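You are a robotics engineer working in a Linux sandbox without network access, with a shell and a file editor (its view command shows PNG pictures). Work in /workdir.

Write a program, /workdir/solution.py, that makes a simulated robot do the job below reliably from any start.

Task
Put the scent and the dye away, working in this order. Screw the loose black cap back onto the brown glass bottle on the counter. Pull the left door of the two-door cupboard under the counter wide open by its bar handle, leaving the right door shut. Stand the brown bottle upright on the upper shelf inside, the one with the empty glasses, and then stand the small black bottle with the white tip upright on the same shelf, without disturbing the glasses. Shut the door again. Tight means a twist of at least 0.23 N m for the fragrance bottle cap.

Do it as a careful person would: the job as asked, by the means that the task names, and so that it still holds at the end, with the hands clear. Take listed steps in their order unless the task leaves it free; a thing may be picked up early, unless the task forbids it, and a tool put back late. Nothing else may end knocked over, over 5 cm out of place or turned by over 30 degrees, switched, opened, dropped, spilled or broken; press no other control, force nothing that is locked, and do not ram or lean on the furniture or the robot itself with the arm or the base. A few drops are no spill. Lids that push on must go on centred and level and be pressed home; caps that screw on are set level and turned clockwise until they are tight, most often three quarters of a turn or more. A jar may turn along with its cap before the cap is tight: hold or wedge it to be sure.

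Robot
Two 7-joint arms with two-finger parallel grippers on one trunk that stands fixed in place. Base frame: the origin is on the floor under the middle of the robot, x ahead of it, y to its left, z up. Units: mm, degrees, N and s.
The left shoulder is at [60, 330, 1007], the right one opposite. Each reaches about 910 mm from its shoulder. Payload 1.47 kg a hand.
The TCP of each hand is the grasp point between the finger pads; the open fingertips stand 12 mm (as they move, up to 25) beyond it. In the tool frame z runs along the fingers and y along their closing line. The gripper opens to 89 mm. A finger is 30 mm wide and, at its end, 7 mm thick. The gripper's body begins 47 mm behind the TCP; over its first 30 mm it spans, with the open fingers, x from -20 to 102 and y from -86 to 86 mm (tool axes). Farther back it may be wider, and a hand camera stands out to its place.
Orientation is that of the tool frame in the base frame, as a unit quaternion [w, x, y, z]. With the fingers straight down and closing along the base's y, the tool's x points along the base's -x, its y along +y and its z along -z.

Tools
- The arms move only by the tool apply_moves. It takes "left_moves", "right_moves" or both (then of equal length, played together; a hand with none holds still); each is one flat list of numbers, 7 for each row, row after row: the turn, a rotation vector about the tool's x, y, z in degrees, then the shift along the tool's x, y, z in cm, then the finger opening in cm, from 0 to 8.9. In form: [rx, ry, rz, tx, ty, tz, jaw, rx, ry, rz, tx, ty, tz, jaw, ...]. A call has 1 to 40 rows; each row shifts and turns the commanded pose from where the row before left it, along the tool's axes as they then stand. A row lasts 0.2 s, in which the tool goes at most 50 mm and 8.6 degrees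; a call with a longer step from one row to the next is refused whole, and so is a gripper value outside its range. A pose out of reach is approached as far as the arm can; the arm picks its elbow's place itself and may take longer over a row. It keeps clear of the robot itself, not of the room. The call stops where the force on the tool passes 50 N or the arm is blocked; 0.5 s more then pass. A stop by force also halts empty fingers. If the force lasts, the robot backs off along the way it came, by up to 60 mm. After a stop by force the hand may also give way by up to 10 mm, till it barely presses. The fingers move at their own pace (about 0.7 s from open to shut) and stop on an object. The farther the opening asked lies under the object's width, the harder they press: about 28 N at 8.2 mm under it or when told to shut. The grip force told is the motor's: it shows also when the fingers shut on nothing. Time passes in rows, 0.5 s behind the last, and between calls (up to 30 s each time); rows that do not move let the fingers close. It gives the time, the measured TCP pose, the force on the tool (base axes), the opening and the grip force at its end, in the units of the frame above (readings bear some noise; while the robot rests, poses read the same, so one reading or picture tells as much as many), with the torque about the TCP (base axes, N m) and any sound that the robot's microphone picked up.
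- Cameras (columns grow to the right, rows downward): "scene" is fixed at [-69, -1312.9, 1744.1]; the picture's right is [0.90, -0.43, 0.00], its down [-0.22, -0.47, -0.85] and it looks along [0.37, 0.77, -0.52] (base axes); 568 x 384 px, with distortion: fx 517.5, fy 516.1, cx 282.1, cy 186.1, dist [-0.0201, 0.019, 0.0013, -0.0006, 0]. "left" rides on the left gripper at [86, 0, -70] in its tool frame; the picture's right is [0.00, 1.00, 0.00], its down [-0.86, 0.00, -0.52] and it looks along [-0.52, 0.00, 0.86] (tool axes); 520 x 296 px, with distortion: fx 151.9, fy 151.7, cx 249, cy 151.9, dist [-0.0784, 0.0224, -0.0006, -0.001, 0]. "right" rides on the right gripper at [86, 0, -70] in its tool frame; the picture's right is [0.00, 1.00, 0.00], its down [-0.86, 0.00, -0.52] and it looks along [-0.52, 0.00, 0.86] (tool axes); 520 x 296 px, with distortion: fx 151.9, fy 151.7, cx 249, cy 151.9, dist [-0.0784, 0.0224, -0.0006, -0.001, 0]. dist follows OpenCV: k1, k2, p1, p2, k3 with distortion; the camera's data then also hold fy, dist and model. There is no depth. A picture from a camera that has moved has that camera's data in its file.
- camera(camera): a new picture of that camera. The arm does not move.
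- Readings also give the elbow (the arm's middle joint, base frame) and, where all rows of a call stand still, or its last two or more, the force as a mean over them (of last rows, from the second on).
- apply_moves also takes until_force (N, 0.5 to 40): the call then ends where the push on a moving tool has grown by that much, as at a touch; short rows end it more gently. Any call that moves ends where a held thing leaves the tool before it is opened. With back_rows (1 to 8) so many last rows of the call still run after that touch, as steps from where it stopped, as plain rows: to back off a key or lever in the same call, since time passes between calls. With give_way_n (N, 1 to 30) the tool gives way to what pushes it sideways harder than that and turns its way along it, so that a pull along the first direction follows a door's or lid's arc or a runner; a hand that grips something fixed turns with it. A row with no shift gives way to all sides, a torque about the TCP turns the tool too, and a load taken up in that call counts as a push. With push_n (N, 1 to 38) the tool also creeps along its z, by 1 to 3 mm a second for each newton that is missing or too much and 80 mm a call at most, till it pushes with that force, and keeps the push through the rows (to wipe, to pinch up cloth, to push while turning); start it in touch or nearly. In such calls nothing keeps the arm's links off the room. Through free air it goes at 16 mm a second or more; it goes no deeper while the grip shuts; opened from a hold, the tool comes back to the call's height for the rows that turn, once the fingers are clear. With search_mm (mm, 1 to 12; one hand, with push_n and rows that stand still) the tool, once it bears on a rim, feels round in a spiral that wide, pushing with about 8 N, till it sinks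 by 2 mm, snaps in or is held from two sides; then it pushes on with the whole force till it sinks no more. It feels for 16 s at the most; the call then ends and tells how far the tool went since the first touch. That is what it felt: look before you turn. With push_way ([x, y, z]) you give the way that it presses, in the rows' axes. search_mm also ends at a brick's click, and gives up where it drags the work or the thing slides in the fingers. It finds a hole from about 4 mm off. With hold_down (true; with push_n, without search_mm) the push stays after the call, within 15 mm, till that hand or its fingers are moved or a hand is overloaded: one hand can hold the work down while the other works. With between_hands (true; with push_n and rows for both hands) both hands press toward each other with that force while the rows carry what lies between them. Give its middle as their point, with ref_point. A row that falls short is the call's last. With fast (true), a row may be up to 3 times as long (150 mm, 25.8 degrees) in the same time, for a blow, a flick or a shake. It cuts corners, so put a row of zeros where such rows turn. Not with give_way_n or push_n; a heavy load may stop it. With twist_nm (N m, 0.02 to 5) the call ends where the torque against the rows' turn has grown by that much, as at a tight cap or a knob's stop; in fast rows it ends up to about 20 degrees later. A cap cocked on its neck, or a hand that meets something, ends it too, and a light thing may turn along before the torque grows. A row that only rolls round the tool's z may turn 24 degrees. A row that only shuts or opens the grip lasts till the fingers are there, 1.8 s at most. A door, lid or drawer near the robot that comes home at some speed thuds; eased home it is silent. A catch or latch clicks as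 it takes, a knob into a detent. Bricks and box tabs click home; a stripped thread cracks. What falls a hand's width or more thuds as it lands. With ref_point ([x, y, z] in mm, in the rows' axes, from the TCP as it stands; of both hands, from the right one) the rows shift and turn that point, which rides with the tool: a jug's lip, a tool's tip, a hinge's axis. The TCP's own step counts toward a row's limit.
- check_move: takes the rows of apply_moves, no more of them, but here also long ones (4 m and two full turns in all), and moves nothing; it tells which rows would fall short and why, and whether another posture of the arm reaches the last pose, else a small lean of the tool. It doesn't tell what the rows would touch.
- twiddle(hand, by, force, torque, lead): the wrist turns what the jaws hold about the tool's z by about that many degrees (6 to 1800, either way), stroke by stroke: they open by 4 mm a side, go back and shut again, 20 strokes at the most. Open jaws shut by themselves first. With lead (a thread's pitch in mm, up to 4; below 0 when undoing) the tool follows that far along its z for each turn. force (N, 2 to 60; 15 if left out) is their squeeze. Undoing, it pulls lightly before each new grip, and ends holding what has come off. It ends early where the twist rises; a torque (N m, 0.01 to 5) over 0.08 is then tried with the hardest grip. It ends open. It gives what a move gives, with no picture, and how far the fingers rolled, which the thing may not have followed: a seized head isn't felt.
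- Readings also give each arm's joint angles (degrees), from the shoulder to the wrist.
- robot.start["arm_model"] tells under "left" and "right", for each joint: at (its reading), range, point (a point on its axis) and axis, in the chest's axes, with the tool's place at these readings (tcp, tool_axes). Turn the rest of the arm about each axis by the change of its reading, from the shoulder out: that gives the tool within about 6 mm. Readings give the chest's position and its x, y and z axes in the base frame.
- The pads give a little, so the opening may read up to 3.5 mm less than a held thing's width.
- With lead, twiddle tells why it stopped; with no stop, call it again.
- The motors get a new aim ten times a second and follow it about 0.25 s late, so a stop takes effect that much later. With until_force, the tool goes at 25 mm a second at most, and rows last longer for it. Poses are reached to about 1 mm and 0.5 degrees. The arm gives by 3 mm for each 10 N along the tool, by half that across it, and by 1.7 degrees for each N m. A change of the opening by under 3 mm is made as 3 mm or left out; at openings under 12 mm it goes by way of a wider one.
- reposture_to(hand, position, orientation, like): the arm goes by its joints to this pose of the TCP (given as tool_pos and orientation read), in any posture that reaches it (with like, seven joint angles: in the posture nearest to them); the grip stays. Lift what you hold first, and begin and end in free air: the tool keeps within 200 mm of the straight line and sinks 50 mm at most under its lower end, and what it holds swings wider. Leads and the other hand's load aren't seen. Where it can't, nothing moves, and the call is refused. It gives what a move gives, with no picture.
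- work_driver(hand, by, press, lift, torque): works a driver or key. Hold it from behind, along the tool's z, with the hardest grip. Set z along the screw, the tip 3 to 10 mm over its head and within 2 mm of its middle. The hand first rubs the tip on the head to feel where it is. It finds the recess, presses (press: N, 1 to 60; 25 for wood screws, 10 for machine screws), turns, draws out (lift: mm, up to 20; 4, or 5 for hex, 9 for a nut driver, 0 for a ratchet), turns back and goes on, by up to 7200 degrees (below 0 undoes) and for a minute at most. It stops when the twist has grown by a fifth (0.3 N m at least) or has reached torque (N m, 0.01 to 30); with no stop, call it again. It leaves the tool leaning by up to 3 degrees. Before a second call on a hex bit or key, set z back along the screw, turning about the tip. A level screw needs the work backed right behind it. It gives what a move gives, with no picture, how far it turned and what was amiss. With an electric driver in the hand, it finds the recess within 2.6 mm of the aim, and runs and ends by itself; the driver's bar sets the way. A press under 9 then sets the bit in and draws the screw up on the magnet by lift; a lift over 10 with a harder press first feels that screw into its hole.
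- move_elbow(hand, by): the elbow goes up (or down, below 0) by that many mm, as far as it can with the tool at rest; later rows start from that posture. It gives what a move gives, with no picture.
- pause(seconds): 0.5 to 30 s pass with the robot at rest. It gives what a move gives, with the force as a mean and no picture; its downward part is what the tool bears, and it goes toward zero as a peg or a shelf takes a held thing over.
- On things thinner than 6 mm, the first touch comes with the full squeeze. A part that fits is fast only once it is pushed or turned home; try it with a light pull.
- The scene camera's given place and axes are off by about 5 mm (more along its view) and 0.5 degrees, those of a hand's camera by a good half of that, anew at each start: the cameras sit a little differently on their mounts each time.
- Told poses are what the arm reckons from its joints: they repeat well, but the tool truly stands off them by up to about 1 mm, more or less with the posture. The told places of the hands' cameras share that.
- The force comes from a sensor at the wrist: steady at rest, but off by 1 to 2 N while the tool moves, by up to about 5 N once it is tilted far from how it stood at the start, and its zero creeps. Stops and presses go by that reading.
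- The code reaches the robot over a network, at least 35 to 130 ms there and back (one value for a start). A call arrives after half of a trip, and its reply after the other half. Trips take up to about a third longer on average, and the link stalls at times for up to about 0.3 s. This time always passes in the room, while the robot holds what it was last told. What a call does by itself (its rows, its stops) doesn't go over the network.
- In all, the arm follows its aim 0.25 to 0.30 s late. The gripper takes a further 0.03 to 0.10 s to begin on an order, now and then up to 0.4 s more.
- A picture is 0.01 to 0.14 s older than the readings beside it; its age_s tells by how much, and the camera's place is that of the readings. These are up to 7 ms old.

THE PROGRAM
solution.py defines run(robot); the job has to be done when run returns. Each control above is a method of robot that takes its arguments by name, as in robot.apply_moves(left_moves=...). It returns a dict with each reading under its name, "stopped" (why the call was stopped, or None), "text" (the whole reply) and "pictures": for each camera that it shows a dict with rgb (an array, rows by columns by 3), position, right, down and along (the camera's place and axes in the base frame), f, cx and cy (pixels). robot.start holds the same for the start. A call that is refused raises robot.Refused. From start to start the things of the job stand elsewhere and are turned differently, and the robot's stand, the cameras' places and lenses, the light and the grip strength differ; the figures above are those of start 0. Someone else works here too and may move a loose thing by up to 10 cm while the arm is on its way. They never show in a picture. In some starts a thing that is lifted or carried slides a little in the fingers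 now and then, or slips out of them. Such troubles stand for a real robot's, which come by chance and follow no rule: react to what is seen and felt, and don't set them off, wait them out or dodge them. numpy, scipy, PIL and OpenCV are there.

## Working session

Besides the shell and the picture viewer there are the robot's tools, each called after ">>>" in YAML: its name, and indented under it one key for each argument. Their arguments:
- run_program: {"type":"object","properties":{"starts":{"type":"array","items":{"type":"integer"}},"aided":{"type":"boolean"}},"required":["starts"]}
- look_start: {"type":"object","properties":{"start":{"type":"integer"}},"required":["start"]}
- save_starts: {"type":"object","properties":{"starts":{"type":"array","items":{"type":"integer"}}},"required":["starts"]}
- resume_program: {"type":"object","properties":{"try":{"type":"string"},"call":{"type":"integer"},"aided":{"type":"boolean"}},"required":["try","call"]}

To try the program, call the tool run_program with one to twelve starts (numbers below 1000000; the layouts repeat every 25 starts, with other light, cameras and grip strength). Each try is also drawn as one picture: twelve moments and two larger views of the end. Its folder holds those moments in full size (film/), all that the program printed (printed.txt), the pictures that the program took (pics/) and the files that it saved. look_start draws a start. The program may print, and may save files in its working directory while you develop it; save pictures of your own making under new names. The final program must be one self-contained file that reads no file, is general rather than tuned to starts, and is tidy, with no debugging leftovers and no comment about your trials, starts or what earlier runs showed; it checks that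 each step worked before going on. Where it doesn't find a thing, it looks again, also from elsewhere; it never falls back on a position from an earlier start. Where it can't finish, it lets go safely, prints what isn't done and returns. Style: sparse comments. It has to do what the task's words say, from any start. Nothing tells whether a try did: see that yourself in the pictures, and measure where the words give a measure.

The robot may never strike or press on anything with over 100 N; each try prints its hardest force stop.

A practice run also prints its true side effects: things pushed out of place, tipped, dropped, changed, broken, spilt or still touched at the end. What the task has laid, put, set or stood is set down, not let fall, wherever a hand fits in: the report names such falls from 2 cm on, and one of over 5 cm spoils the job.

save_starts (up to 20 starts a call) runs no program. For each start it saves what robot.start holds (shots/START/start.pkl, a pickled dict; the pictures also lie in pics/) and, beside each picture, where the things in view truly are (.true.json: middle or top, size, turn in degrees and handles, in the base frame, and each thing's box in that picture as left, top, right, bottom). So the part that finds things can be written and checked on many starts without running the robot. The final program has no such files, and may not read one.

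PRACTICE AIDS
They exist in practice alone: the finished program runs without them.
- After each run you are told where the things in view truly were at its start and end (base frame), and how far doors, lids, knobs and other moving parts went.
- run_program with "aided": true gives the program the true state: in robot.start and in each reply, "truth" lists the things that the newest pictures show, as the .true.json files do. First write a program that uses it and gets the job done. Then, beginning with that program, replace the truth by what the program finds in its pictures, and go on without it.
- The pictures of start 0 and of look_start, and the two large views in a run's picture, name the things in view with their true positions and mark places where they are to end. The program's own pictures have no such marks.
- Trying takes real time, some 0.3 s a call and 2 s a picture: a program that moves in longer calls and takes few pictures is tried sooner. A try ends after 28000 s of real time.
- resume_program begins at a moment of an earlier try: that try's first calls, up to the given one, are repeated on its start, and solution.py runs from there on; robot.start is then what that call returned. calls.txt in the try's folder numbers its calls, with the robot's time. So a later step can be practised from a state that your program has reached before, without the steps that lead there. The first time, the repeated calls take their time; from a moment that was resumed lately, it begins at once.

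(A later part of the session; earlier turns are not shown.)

View /workdir/runs/063_start605/film.png

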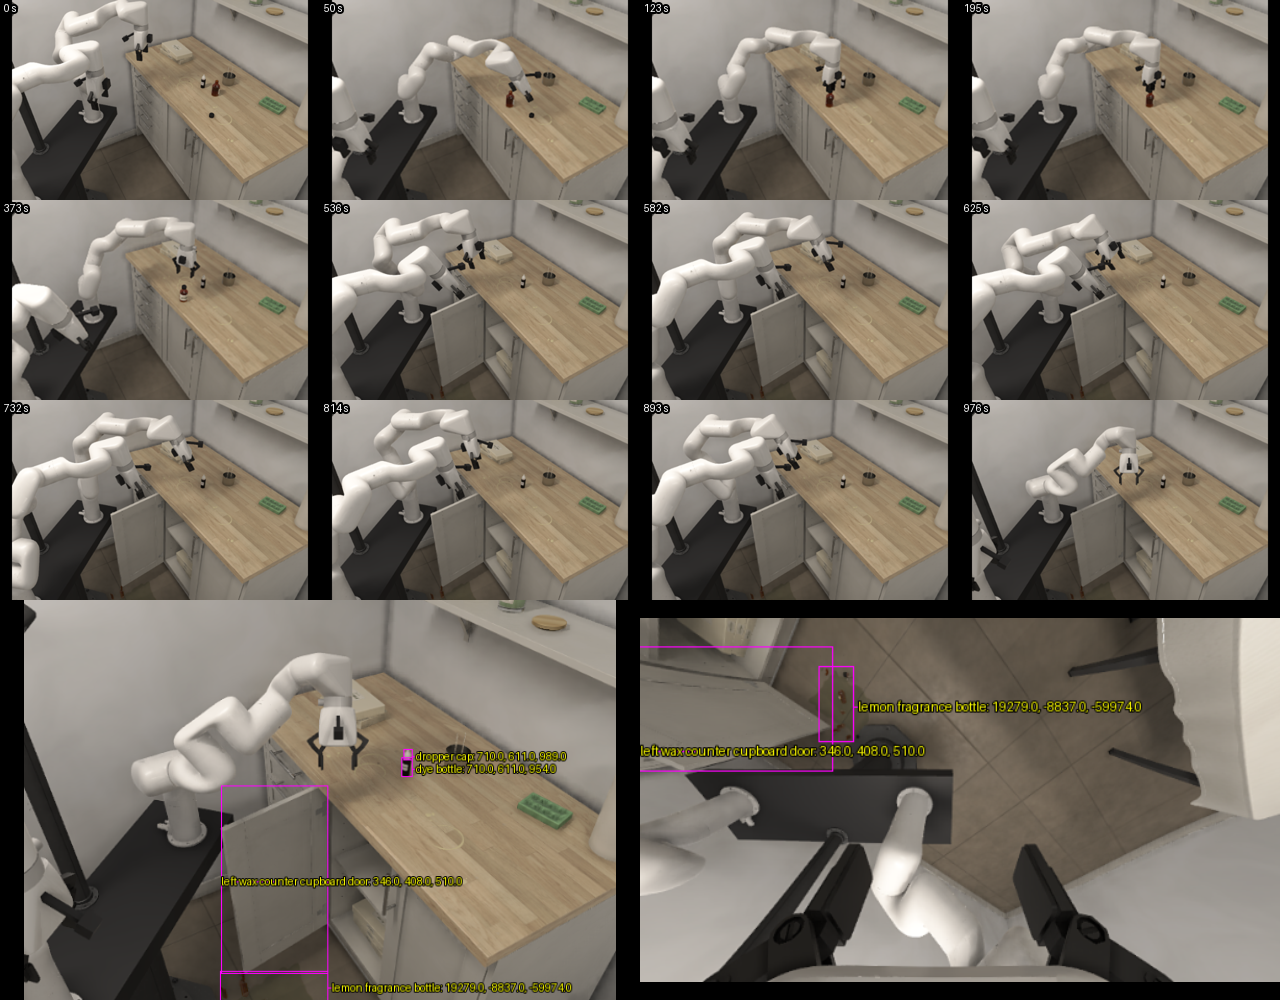

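```bash
cd /workdir; wc -l dev/src/*.py; cat dev/src/f_job.py
```

```text
   329 dev/src/a_model.py
   204 dev/src/b_plan.py
   102 dev/src/c_body.py
   412 dev/src/d_sight.py
   549 dev/src/e_work.py
   550 dev/src/f_job.py
  2146 total


# Above the bottle's foot: the cap's lower edge on the rim and in the neck, and the TCP that grips the cap.
RIM, SEATED, CAP_GRIP = 100., 90., 115.
TWIST, STROKE, THREAD = .33, 70., 310.
DOOR_DOUBT, TRIES = 6., 7
# Ways to work the door: the tool's turn off the door's normal, the share of the door's turn that it follows,
# its roll, its first and last pitch, and where it touches.
Pull = namedtuple('Pull', 'skew follow roll first last z share')
Push = namedtuple('Push', 'skew follow roll first last v')


def rolled(pose, by):
    return pose[0], pose[1] @ rot_z(by)


def eased(first, last, count):
    return first + (last - first) * (1 - np.cos(np.linspace(0, np.pi, count))) / 2


class Job(Workplace):
    """The steps of the task; each raises Trouble where it cannot be sure that it worked."""

    def __init__(self, robot):
        super().__init__(robot)
        self.screwer, self.centred, self.doubtful = None, False, set()

    def centring_plans(self, hand, name):
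        """Plans to grip a thing from above twice, the second time crosswise."""
        candidates = []
        for yaw in range(0, 360, 15):
            for turn in (-90, 90):
                pose = grasp(name, self.where(name), yaw, 90)
                last = rolled(pose, turn)
                way_out = chain([pose, last, raised(last, HOVER - pose[0][2])], (6, 2))
                candidates.append((0, turn, way_in(pose) + way_out[1:]))
        spaces = [self.space(hand, JAW[name])] * 4 + [self.space(hand, JAW[name], [name])] * 10
        return self.plans(hand, candidates, spaces, self.space(hand, JAW[name], roof=True))

    def centre(self, hand, name):
        """Push a thing onto the tool's axis with two crosswise grips, which tells its place exactly; ends gripping."""
        plan = self.close_in(name, lambda: self.centring_plans(hand, name))
        self.shut_on(hand, name)
        first = self.body.pose(hand)
        self.body.grip(hand, JAW[name])
        self.roll(hand, plan.tag)
        self.shut_on(hand, name)
        second = self.body.pose(hand)
        across = np.array([first[1][:2, 1], second[1][:2, 1]])
        self.things[name] = np.r_[np.linalg.solve(across, (across * [first[0][:2], second[0][:2]]).sum(1)), TOP]

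    def roll(self, hand, by, pace=22., **feel):
        count = int(abs(by) / pace) + 1
        stopped = self.body.rows(hand, [[0, 0, by / count, 0, 0, 0]] * count, **feel)
        if stopped and not feel:
            raise Trouble(f'the {hand} hand was stopped ({stopped})')
        return stopped

    def let_go(self, hand, jaw, height):
        self.body.grip(hand, jaw)
        p, R = self.body.pose(hand)
        self.go(hand, [(np.r_[p[:2], height], R)])

    def arrange(self):
        """Bring bottle and cap to where the screwing hand can work on them from above."""
        hand = self.screwer
        helper, bottle, cap = OTHER[hand], self.where('bottle'), self.where('cap')

        def for_bottle(feet):
            near, far = self.reach_of(hand, feet), self.reach_of(helper, feet)
            return (6 * ramp(near, 630, 680) + 3 * ramp(near, 480, 380) + 2.5 * ramp(far, 800, 870) + far / 1000
                    + np.linalg.norm(feet - bottle, axis=-1) / 800)

        def for_cap(feet):
            return 6 * ramp(self.reach_of(hand, feet), 615, 680) + np.linalg.norm(feet - cap, axis=-1) / 400

        self.park(helper)
        gain = for_bottle(bottle) + self.crowding('bottle', bottle[None])[0] - self.spots('bottle', for_bottle)[0][0]
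        if gain > 1.5 or not self.cupboard.bears(bottle, 30) or not self.centring_plans(hand, 'bottle'):
            self.fetch('bottle', for_bottle)
        self.park(helper)
        if not self.centring_plans(hand, 'cap'):
            self.fetch('cap', for_cap)
        self.park(helper)

    def centre_bottle(self):
        self.centre(self.screwer, 'bottle')
        self.let_go(self.screwer, JAW['bottle'], HOVER + 10)
        self.centred = True

    def see_unmoved(self):
        foot = self.where('bottle')
        if not self.look(self.screwer, 'bottle'):
            raise Trouble('things have been moved')
        self.things['bottle'] = foot

    def threading_plans(self, hand, load):
        """Plans to bring the cap over the neck, wind the wrist back (by the tag) and turn the cap in."""
        foot, R = self.where('bottle'), self.body.pose(hand)[1]

        def on_neck(yaw, height):
            return foot + height * UP - aim(yaw, 90) @ load.foot, aim(yaw, 90)

        candidates = []
        for turn in range(-180, 180, 20):
            for back in np.linspace(0, THREAD, 11):
                yaw = bearing(R[:, 0]) + turn
                rolls = np.r_[np.linspace(0, back, 10), np.linspace(back, back - THREAD, 11)[1:]]
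                path = [on_neck(yaw, RIM + 30)] + [on_neck(yaw + roll, SEATED) for roll in rolls]
                candidates.append((abs(turn) / 90, back, path))
        return self.plans(hand, candidates, [self.space(hand, JAW['cap'], ['bottle'])] * 21,
                          self.space(hand, JAW['cap'], load=load))

    def take_cap(self):
        hand = self.screwer = min(HANDS, key=lambda hand: self.reach_of(hand, self.where('cap')))
        self.arrange()
        self.centre_bottle()
        foot = self.things['bottle']
        self.centre(hand, 'cap')
        if self.things['bottle'] is not foot:
            raise Trouble('the bottle has been moved')
        pose, cap = self.body.pose(hand), self.things['cap']
        self.lift(hand, 'cap')
        self.load[hand].foot = pose[1].T @ (cap - pose[0])
        self.go(hand, [raised(pose, RIM + 30)])

    def start_cap(self):
        """Set the cap level on the neck and turn it in as far as the loose bottle stays put."""
        if 'cap' not in self.loose:
            return
        lost = self.screwer and 'cap' not in self.things  # then it may lie on the neck
        if lost:
            self.centre_bottle()
            self.body.jaw[self.screwer] = JAW['cap']
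        else:
            self.take_cap()
        hand = self.screwer
        load = self.load[hand] or held('cap', 90)
        plan = self.approach(self.threading_plans(hand, load), 'to the neck')
        self.see_unmoved()
        base = raised(plan.path[1], -SEATED)
        self.go(hand, [raised(base, RIM + 14)], 15)
        self.body.rest()
        idle = self.body.force(hand), self.body.torque(hand)
        if lost:
            self.go(hand, [raised(base, SEATED + 2)], 15)
            self.shut_on(hand, 'cap')
            self.load[hand] = load
            self.go(hand, [raised(base, SEATED + 7)])
            self.body.rest()
        self.seat(hand, *base, idle)
        self.load[hand] = None
        self.loose.remove('cap')
        self.things['bottle'] = np.r_[self.body.pose(hand)[0][:2], TOP]
        self.let_go(hand, JAW['cap'], plan.path[1][0][2])
        self.roll(hand, -plan.tag)
        self.shut_on(hand, 'cap')
        self.roll(hand, THREAD, 14, push_n=9.)
        self.things['bottle'] = np.r_[self.body.pose(hand)[0][:2], TOP]
        self.let_go(hand, JAW['cap'], HOVER + 10)

    def seat(self, hand, base, R, idle):
        """Lower the cap till a light pull finds it in the neck. On the rim, the torque tells where the neck is."""
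        def lower():
            self.still_held(hand)
            bears_bottle = idle[0][2] - self.body.force(hand)[2] > .7
            height = self.body.pose(hand)[0][2] - base[2]
            touched = self.body.shift(hand, (SEATED - 14 - height) * UP, 2.2, until_force=3.)
            self.still_held(hand)
            return touched, bears_bottle

        places = base[:2] + np.mgrid[-4:4:.1, -4:4:.1].reshape(2, -1).T
        doubt = np.linalg.norm(places - base[:2], axis=1) / .7
        for _ in range(16):
            touched, bears_bottle = lower()
            if not touched:
                break
            if bears_bottle:
                return
            self.body.rows(hand, [[0, 0, 0, 0, 0, 3]] + [[0] * 6] * 4)
            push, turn = self.body.force(hand)[2] - idle[0][2], self.body.torque(hand) - idle[1]
            if push > 1.5:
                off = self.body.pose(hand)[0][:2] - places
                apart = np.linalg.norm(off, axis=1, keepdims=True)
                side = np.array([turn[1], -turn[0]]) * 100 / push
                doubt += np.minimum(((off / (apart + .1) - side) ** 2).sum(1), 3) + 2 * ramp(apart[:, 0], .55, .25)
                chance = np.exp(doubt.min() - doubt)
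                step = chance @ places / chance.sum() - self.body.pose(hand)[0][:2]
                self.body.rows(hand, [[0, 0, 0, 0, 0, -6], [0] * 6, [0, 0, 0, *(np.r_[step, 0] @ R)]] + [[0] * 6] * 4)
        self.go(hand, [(base + (RIM + 14) * UP, R)])
        self.body.rest()
        if not all(lower()):
            self.go(hand, [(base + (RIM + 30) * UP, R)])
            raise Trouble('the cap did not sink onto the neck')

    def holding_plans(self, hand, foot, other, grips):
        """Plans to hold the bottle at foot from the side, under the other hand."""
        candidates = []
        for yaw, pitch, height in grips:
            pose = foot + height * UP, aim(yaw, pitch)
            stops = [raised(backed(pose, 170), 110), backed(pose, 110), pose]
            candidates.append((0, (yaw, pitch, height), chain(stops, (3, 3))))
        spaces = [self.space(hand, JAW['bottle'], ['bottle'], other=other)] * 7
        return self.plans(hand, candidates, spaces, self.space(hand, JAW['bottle'], roof=True, other=other))

    def meeting(self, foot, load=None):
        """A grip for the helping hand on the bottle at foot, and plans for the screwing hand's strokes beside it."""
        hand, helper = self.screwer, OTHER[self.screwer]
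        arm, top = self.body.arms[hand], foot + CAP_GRIP * UP
        bare = Space(arm, 0, [])
        over = arm.solve(self.body.joints(hand), top, self.body.pose(hand)[1], 10)[0]
        toward = bearing(foot - self.body.arms[helper].shoulder)
        grips = [(toward + turn, pitch, height)
                 for turn in range(-70, 71, 10) for pitch in (3, 8, 13, 18) for height in (32, 42)]
        tried = set()
        for hold in self.holding_plans(helper, foot, bare.balls(over)[:bare.first_palm], grips):
            if hold.tag not in tried and len(tried) < 8:
                tried.add(hold.tag)
                other = Space(self.body.arms[helper], JAW['bottle'], []).balls(hold.joints[-1])
                candidates = [(0, None, [(top + 50 * UP * (not load), aim(yaw, 90))] +
                               [(top, aim(yaw - turn, 90)) for turn in np.linspace(0, STROKE, 6)])
                              for yaw in hold.tag[0] + STROKE / 2 + np.arange(-30, 31, 15)]
                strokes = self.plans(hand, candidates, [self.space(hand, 38, ['bottle'], other=other)] * 7,
                                     self.space(hand, JAW['cap'], load=load))
                if strokes:
                    return hold.tag, strokes
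        return None, []

    def tighten_cap(self):
        """Hold the bottle with the other hand and turn the cap tight; out of that hand's reach, bring it nearer."""
        hand, helper = self.screwer, OTHER[self.screwer]
        if not self.centred:
            self.centre_bottle()
        foot = home = self.where('bottle')
        grip, strokes = self.meeting(foot)
        if grip:
            self.body.jaw[hand] = 38.
            self.down_to_cap(strokes)
        else:
            self.lift_by_cap(hand)
            shoulder = self.body.arms[helper].shoulder
            for distance in (840, 790, 720, 640):
                share = min(distance / self.reach_of(helper, home), 1)
                foot = np.r_[(shoulder + (home - shoulder) * share)[:2], TOP + CARRY]
                grip, strokes = self.meeting(foot, self.load[hand])
                if grip:
                    break
            self.approach(strokes, 'to the other hand')
        self.body.jaw[helper] = JAW['bottle']
        hold = self.approach(self.holding_plans(helper, foot, self.balls(hand), [grip]), 'to hold the bottle')
        self.reach_in(helper, hold.path[3::3])
        self.shut_on(helper, 'bottle')
        try:
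            self.turn_tight(hand)
        finally:
            self.body.grip(helper, JAW['bottle'])
            self.go(helper, hold.path[3::-3])
            if self.load[hand]:
                self.put_down(hand)
            else:
                self.let_go(hand, 38, HOVER + 10)

    def down_to_cap(self, plans):
        plan = self.approach(plans, 'to the cap')
        self.see_unmoved()
        self.reach_in(plan.hand, plan.path[1:2])

    def lift_by_cap(self, hand):
        top = self.where('bottle') + CAP_GRIP * UP
        candidates = [(0, None, [(top + 55 * UP, aim(yaw, 90)), (top, aim(yaw, 90))]) for yaw in range(0, 360, 15)]
        self.body.jaw[hand] = JAW['cap']
        space = self.space(hand, JAW['cap'], ['bottle'])
        self.down_to_cap(self.plans(hand, candidates, [space] * 2, space))
        self.shut_on(hand, 'cap')
        self.lift(hand, 'bottle')

    def turn_tight(self, hand):
        """Turn by strokes till the cap resists, then by small steps till it bears the twist; ends gripping it."""
        self.body.rest()
        idle, start = self.body.torque(hand)[2], self.body.pose(hand)[1]
        for _ in range(12):
            self.shut_on(hand, 'cap')
            stopped = self.roll(hand, STROKE - 24, 5, twist_nm=.18)
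            if stopped or self.body.torque(hand)[2] - idle > .12:
                for _ in range(8):
                    self.body.rows(hand, [[0, 0, 3, 0, 0, 0]] + [[0] * 6] * 3)
                    if self.body.torque(hand)[2] - idle > TWIST:
                        return
            self.body.grip(hand, 38)
            self.roll(hand, np.degrees(turn_between(self.body.pose(hand)[1], start) @ start[:, 2]))
        self.shut_on(hand, 'cap')
        raise Trouble('the cap does not get tight')

    def door_axes(self, door, way, pitch):
        return aim(self.cupboard.yaw + way.skew - way.follow * door, pitch, way.roll)

    def bar_pose(self, door, pull, pitch):
        R = self.door_axes(door, pull, pitch)
        return self.cupboard.at(BAR_U, BAR_V, pull.z, door) - 6 * R[:, 2], R

    def pulling_plans(self, hand, end):
        """Plans to pull the door by its bar to the angle end, with a steeper grip from some share of the way on."""
        pulls = [Pull(0, 1, roll, first, last, 819, share) for first in (24, 33, 42) for last in (45, 60, 75, 88)
                 for roll in (0, 180) for share in (.2, .4)]
        pulls += [Pull(skew, follow, roll, first, last, 765, .4) for skew in range(-45, 46, 15)
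                  for follow in (0, .3, .6, 1) for first, last in ((20, 20), (40, 40), (40, 52)) for roll in (0, 180)]
        plans = []
        for share in (.2, .4):
            shares = np.r_[np.linspace(0, share, 4), share, share, np.linspace(share, 1, 7)]
            angles = self.door + (end - self.door) * shares
            candidates = []
            for pull in (pull for pull in pulls if pull.share == share):
                arc = [self.bar_pose(angle, pull, pitch) for angle, pitch in
                       zip(angles, np.interp(range(len(angles)), (3, 6), (pull.first, pull.last)))]
                candidates.append((0, pull, between(backed(arc[0], 165), arc[0], 3) + arc[1:] + [backed(arc[-1], 70)]))
            spaces = [self.space(hand, BAR_JAW, ['bar'], door=angle) for angle in (self.door, self.door, *angles, end)]
            plans += self.plans(hand, candidates, spaces, self.space(hand, BAR_JAW, roof=True))
        return plans

    def door_plans(self, planner, goal, jaw, ease=3.):
        """The plans of a hand that takes the door to the goal angle with ease, or else part of the way; and how far."""
        bar = self.cupboard.at(BAR_U, BAR_V, 0)
        hands = sorted(HANDS, key=lambda hand: self.reach_of(hand, bar) + 150 * (hand == 'left'))  # it swings left
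        for share in (1, .93, .75, .55, .35):
            for hand in hands:
                self.park(OTHER[hand])
                end = self.door + (goal - self.door) * share
                plans = planner(hand, end)
                if any(plan.cost < ease + .6 * (share < 1) or share < .5 for plan in plans):
                    self.body.jaw[hand] = jaw
                    return plans, end
        raise NoWay('no way was found to move the door')

    def see_handles(self, hand):
        """Place the cupboard exactly by its handles; tells whether they were about where thought."""
        seen = find_handles(self.view(hand), self.cupboard)
        if seen is None:
            raise Trouble('the handles were not seen')
        shift, self.cupboard = np.linalg.norm(seen.hinge - self.cupboard.hinge), seen
        return shift < 12

    def feel_bar(self, hand):
        if not 7 < self.body.width(hand) < 17:
            raise Trouble('the bar is not in the fingers')

    def pull(self, hand, pull, end):
        """Grip the bar, which shows its place exactly, and take it round the hinge."""
        self.go(hand, [backed(self.bar_pose(self.door, pull, pull.first), 110)])
        for pitch, share in ((pull.first, pull.share), (pull.last, 1))[pull.first == pull.last:]:
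            self.go(hand, [self.bar_pose(self.door, pull, pitch)], 22)
            aimed = self.body.pose(hand)
            self.body.grip(hand, 0)
            self.feel_bar(hand)
            self.cupboard.hinge += (self.body.pose(hand)[0] - aimed[0]) @ aimed[1][:, 1] * aimed[1][:, 1] * (1, 1, 0)
            last = self.door + (end - self.door) * share
            free = min(last, self.cupboard.widest(8))
            arc = [self.bar_pose(angle, pull, pitch) for angle in eased(self.door, free, int(12 + 8 * share))]
            try:
                self.go(hand, arc, 45, aimed=aimed)
                if free < last:
                    self.body.move(hand, [self.bar_pose(last, pull, pitch)], 3, until_force=7.)
            finally:
                p, R = self.body.pose(hand)
                self.door = (bearing((BAR_U, BAR_V)) - bearing(self.cupboard.local(p + 6 * R[:, 2])) + 90) % 360 - 90
            self.feel_bar(hand)
            self.body.grip(hand, BAR_JAW)
        self.go(hand, [backed(self.body.pose(hand), 70)])

    def open_door(self):
        if not self.setbacks:
            self.cupboard = find_cupboard(self.views) or self.cupboard
        elif self.door and not isinstance(self.trouble, NoWay):
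            self.shut_door()  # its angle is in doubt
        for _ in range(8):
            goal = min(self.cupboard.widest(-6), 88)
            if self.door > goal - 7:
                return
            plans, end = self.door_plans(self.pulling_plans, goal, BAR_JAW, 3. if goal > 80 else 4.)
            plan = self.approach(plans, 'to the handle')
            if self.door or self.see_handles(plan.hand):
                self.pull(plan.hand, plan.tag, end)
        raise Trouble('the door did not open')

    def push_pose(self, door, push):
        """The pose in which the shut fingers' tips touch the door's face."""
        open_by = ramp(door, 5, 45)
        R = self.door_axes(door, push, push.last + (push.first - push.last) * open_by)
        inward = rot_z(self.cupboard.yaw - door)[:, 0]
        reach = max(inward @ R @ (x, y, tip_reach(0)) for x in (-15, 15) for y in (-7, 7))
        return self.cupboard.at(0, push.v, 790 + 60 * open_by, door) - reach * inward, R

    def pushing_plans(self, hand, end):
        pushes = [Push(skew, follow, roll, first, last, v) for skew in (-30, 0, 30) for follow in (.4, 1)
                  for roll in (0, 180) for first in (30, 50, 70, 88) for last in (15, 38) for v in (-200, -290)]
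        angles = np.r_[self.door + DOOR_DOUBT + 6, np.linspace(self.door, end, 10)]
        candidates = []
        for push in pushes:
            arc = [self.push_pose(angle, push) for angle in angles]
            candidates.append((0, push, arc + [backed(arc[-1], 90)]))
        travel = self.space(hand, 0, roof=True)
        travel.fixed += self.cupboard.door_blocks(self.door + DOOR_DOUBT)
        spaces = [self.space(hand, 0, ['door'], door=angle) for angle in (*angles[1:], end)]
        return self.plans(hand, candidates, [travel] + spaces, travel)

    def shut_door(self):
        """Push the door home with the fingertips, slowly at first and last, till it stands firm in its frame."""
        for _ in range(5):
            plans, end = self.door_plans(self.pushing_plans, 0, 0.)
            plan = self.approach(plans, 'to the door')
            hand, push = plan.hand, plan.tag
            self.body.grip(hand, 0)
            arc = [self.push_pose(angle, push) for angle in eased(self.door + DOOR_DOUBT + 6, max(end, 5), 36)]
            try:
                self.go(hand, arc)
            finally:
                tips = self.cupboard.local(backed(self.body.pose(hand), -25)[0])
                self.door = np.clip(-90 - bearing(tips), 1, 94)
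            home = self.push_pose(0, push)
            firm = not end and self.body.move(hand, [home, self.push_pose(-6, push)], 4, until_force=10.)
            if firm and self.cupboard.local(self.body.pose(hand)[0])[0] > self.cupboard.local(home[0])[0] - 9:
                self.door = 0.
            self.go(hand, [backed(self.body.pose(hand), 90)])
            if not self.door:
                return
        raise Trouble('the door did not shut')

    def shelving_plans(self, hand, load, R):
        def cost(u, v):  # the bottle leaves room for the dye
            return (load.name == 'bottle') * (.6 - abs(v + 215) / 170 + .3 * (u < 110)) + .2 * (u < 90)

        spots = [(cost(u, v), self.cupboard.at(u, v, SHELF)) for v in range(-115, -316, -40) for u in (75, 105, 135)]
        turns = self.cupboard.yaw - bearing(R[:, 2]) + np.arange(-45, 46, 9)
        return self.setting_plans(hand, load, R, spots, turns, True)

    def stowing_grasps(self, name, shelvings):
        """Grasp plans, rated also by how well the thing goes on from there along the shelving plans of their pitch."""
        rated = []
        hand = next(iter(shelvings.values()))[0].hand
        grasps = self.grasp_plans(hand, name, shelvings, lambda pitch: max(pitch - 24, 0) / 20)
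        for pitch, goals in shelvings.items():
            plans = [plan for plan in grasps if plan.tag == pitch]
            if plans:
                paths = [goals[i].path for i in RNG.integers(len(goals), size=3 * len(plans))]
                q = np.repeat([plan.joints[-1] for plan in plans], 3, 0)
                costs = onward_cost(goals[0].spaces, paths, q, goals[0].travel).reshape(-1, 3).min(1)
                entries = np.array([goal.joints[0] for goal in goals])
                apart = .7 * np.linalg.norm((q[::3, None] - entries) * JOINT_WEIGHT, axis=2)
                apart += WINDING * self.body.arms[hand].wound(q[::3], entries)
                costs = np.minimum(costs, (apart + [goal.cost for goal in goals]).min(1))
                rated += [plan._replace(cost=plan.cost + cost) for plan, cost in zip(plans, costs)]
        return rated

    def stow(self, name):
        """Stand a thing on the upper shelf."""
        if name not in self.loose:
            return
        self.where(name)
        shelvings = {}
        for hand in sorted(HANDS, key=lambda hand: self.reach_of(hand, self.cupboard.at(0, -DOOR_WIDTH, 0))):
            if not shelvings:
                shelver = hand
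                self.park(OTHER[hand])
                for pitch in SIDE_PITCHES:
                    plans = self.shelving_plans(hand, held(name, pitch), aim(0, pitch))
                    if plans:
                        shelvings[pitch] = plans
        if not shelvings:
            raise NoWay('no way was found onto the shelf')

        def planner():
            return self.stowing_grasps(name, shelvings)

        if not planner():
            self.fetch(name, lambda feet: np.abs(self.reach_of(shelver, feet) - 680) / 60)
            self.park(OTHER[shelver])
        self.take(name, planner)
        self.set_down(shelver, lambda: self.shelving_plans(shelver, self.load[shelver], self.body.pose(shelver)[1]))
        self.loose.remove(name)

    def withdraw(self, hand):
        """Open an empty hand and draw it back into free air."""
        if self.body.jaw[hand] < 30:
            self.body.grip(hand, min(self.body.width(hand) + 25, 89))
        space, pose = self.space(hand, self.body.jaw[hand], [*self.things, 'bar', 'door']), self.body.pose(hand)
        if self.space(hand, self.body.jaw[hand], roof=True).gaps(self.body.joints(hand)).min() < 15:
            back, level = backed(pose, 75), pose[1][:, 2] * (1, 1, 0)
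            ends = [raised(back, max(HOVER - back[0][2], 20)), (back[0] - 170 * level, back[1]), backed(pose, 120)]
            P, R = stacked([between(back, end, 6) for end in ends])
            room = [space.hand_gap(*way).min() for way in zip(P, R)]
            self.go(hand, [back, ends[np.argmax(room + P[:, -1, 2] / 20)]], 20)

    def clear_hands(self):
        """Put down what the hands hold and draw them back."""
        for hand in sorted(HANDS, key=lambda hand: self.load[hand] is not None):
            for _ in range(3):
                if self.holds(hand):
                    self.attempt(self.put_down, hand)
            if self.holds(hand) and not self.body.shift(hand, -60 * UP, 4, until_force=4.):
                raise Trouble(f'the {self.load[hand].name} could not be put down')
            load, (p, R), self.load[hand] = self.load[hand], self.body.pose(hand), None
            self.withdraw(hand)
            if load:
                self.left_at[load.name] = p + R @ load.foot
                self.see_shelved(hand, load.name)

    def see_shelved(self, hand, name):
        """Count a thing as put away that left the fingers just over the shelf and stands there."""
        foot = self.left_at[name]
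        if foot[2] < SHELF + 50 and self.cupboard.local(foot)[0] > 50:
            foot = np.r_[foot[:2], SHELF]
            off, share = self.view(hand).find_upright(name, foot, (30, 30, 3))
            if share > SURE_OUTLINE:
                self.things[name] = foot + off
                self.loose.remove(name)

    def recover(self):
        self.centred = False
        stuck = isinstance(self.trouble, NoWay)
        if not stuck:
            self.doubtful.add(self.handled)
        self.clear_hands()
        self.left_at.update(self.things)
        self.survey()
        if stuck:
            self.make_room()
        for name in self.standing():
            if name in self.left_at and (name in self.doubtful or name not in self.things):
                self.right(name)
                self.doubtful.discard(name)


def run(robot):
    job = Job(robot)
    steps = [('finding the things', lambda: job.survey(robot.start['pictures'])),
             ('setting the cap on', job.start_cap), ('tightening the cap', job.tighten_cap),
             ('opening the door', job.open_door), ('shelving the brown bottle', lambda: job.stow('bottle')),
             ('shelving the dye', lambda: job.stow('dye')), ('shutting the door', job.shut_door)]
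    for number, (_, step) in enumerate(steps):
        for job.setbacks in range(TRIES):
            if job.attempt(step):
                break
            if job.setbacks == TRIES - 1 or not job.cupboard:
                if job.cupboard:
                    job.attempt(job.clear_hands)
                print('Not done: ' + ', '.join(name for name, _ in steps[number:]) + '.')
                return
            for _ in range(4):
                if job.attempt(job.recover) or isinstance(job.trouble, Missing):
                    break
    print('Done.')
```

```bash
cd /workdir; cat dev/src/c_body.py
```

```text
class Body:
    """The robot's two arms: readings, moves and pictures."""

    def __init__(self, robot):
        self.robot, self.now = robot, robot.start
        chest = np.array(self.now['chest position'], float)
        self.arms = {hand: Arm(self.now['arm_model'][hand], chest) for hand in HANDS}
        self.jaw = {hand: min(self.width(hand), 89.) for hand in HANDS}

    def call(self, tool, **arguments):
        try:
            self.now = getattr(self.robot, tool)(**arguments)
        except self.robot.Refused as refusal:
            raise Trouble(f'{tool} was refused ({refusal})')
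        if 'blocked' in (self.now['stopped'] or ''):
            raise Trouble(f"an arm met something ({self.now['stopped']})")
        return self.now['stopped']

    def pose(self, hand):
        w, x, y, z = self.now[hand + '_orientation']
        return np.array(self.now[hand + '_tool_pos'], float), Rotation.from_quat([x, y, z, w]).as_matrix()

    def joints(self, hand):
        return np.radians(self.now[hand + '_joint angles'])

    def force(self, hand):
        return np.array(self.now[hand + '_force'], float)

    def torque(self, hand):
        return np.array(self.now[hand + '_wrist_torque'], float)

    def width(self, hand):
        return self.now[hand + '_gripper_width']

    def reached(self, hand, place, within=5.):
        return np.linalg.norm(self.pose(hand)[0] - place) < within

    def rows(self, hand, rows, **feel):
        """Play rows of turn (degrees) and shift (mm) in the tool's axes; gives why it stopped, if it did."""
        rows = np.array(rows, float)
        rows = np.c_[rows[:, :3], rows[:, 3:] / 10, np.full(len(rows), self.jaw[hand] / 10)]
        for first in range(0, len(rows), 40):
            if self.call('apply_moves', **{hand + '_moves': rows[first:first + 40].ravel().tolist()}, **feel):
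                break
        return self.now['stopped']

    def move(self, hand, poses, step=30., turn=7., aimed=None, **feel):
        """Go along the poses; aimed is the pose last asked for, where a force holds the tool off it."""
        way = [aimed or self.pose(hand)]
        way += spaced(way + list(poses), step, turn)
        return self.rows(hand, [[*Rotation.from_matrix(R0.T @ R1).as_rotvec(degrees=True), *(R0.T @ (p1 - p0))]
                                for (p0, R0), (p1, R1) in zip(way, way[1:])], **feel)

    def shift(self, hand, by, step=30., **feel):
        p, R = self.pose(hand)
        return self.move(hand, [(p + by, R)], step, **feel)

    def grip(self, hand, jaw):
        self.jaw[hand] = float(np.clip(jaw, 0, 89))
        self.rows(hand, np.zeros((1, 6)))
        return self.width(hand)

    def rest(self, seconds=.5):
        self.call('pause', seconds=seconds)

    def follow(self, hand, path, space):
        """Run along a joint path, by rows where the posture stays near, else by the joints; False if it strays."""
        arm = self.arms[hand]
        P, R = arm.poses(path)
        needed = np.minimum(space.gaps(path), 20) - 6
        at = 0
        while at < len(path) - 1 or np.abs(self.joints(hand) - path[-1]).max() > np.radians(4):
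            q, ahead = self.joints(hand), []
            for i in range(at + 1, len(path))[:16]:
                q, miss = arm.solve(q, P[i], R[i], 3)
                if miss[0] > 1 or np.abs(q - path[i]).max() > np.radians(9) or arm.agility(q)[0] < .04:
                    break
                ahead.append(q[0])
            clear = (space.gaps(np.array(ahead)) > needed[at + 1:][:len(ahead)]).all(1) if ahead else []
            count = np.argmin(np.r_[clear, 0])
            if count > 2 or 0 < count == len(path) - 1 - at:
                stopped = self.move(hand, zip(P[at + 1:at + 1 + count], R[at + 1:]), 45, 8)
                at += count
            else:
                last = at == len(path) - 1
                near = np.abs(path[at + 1:] - self.joints(hand)).max(1) < np.radians(13)
                at = min(at + max(np.argmin(np.r_[near, 0]), 1), len(path) - 1)
                x, y, z, w = Rotation.from_matrix(R[at]).as_quat()
                try:
                    stopped = self.call('reposture_to', hand=hand, position=P[at].tolist(), orientation=[w, x, y, z],
                                        like=np.degrees(path[at]).tolist())
                except Trouble:
                    return False
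                if last and not stopped:
                    break
            if stopped:
                raise Trouble(f'the {hand} arm was stopped ({stopped})')
            if np.abs(self.joints(hand) - path[at]).max() > np.radians(20) or not self.reached(hand, P[at], 15):
                return False
        return True
```

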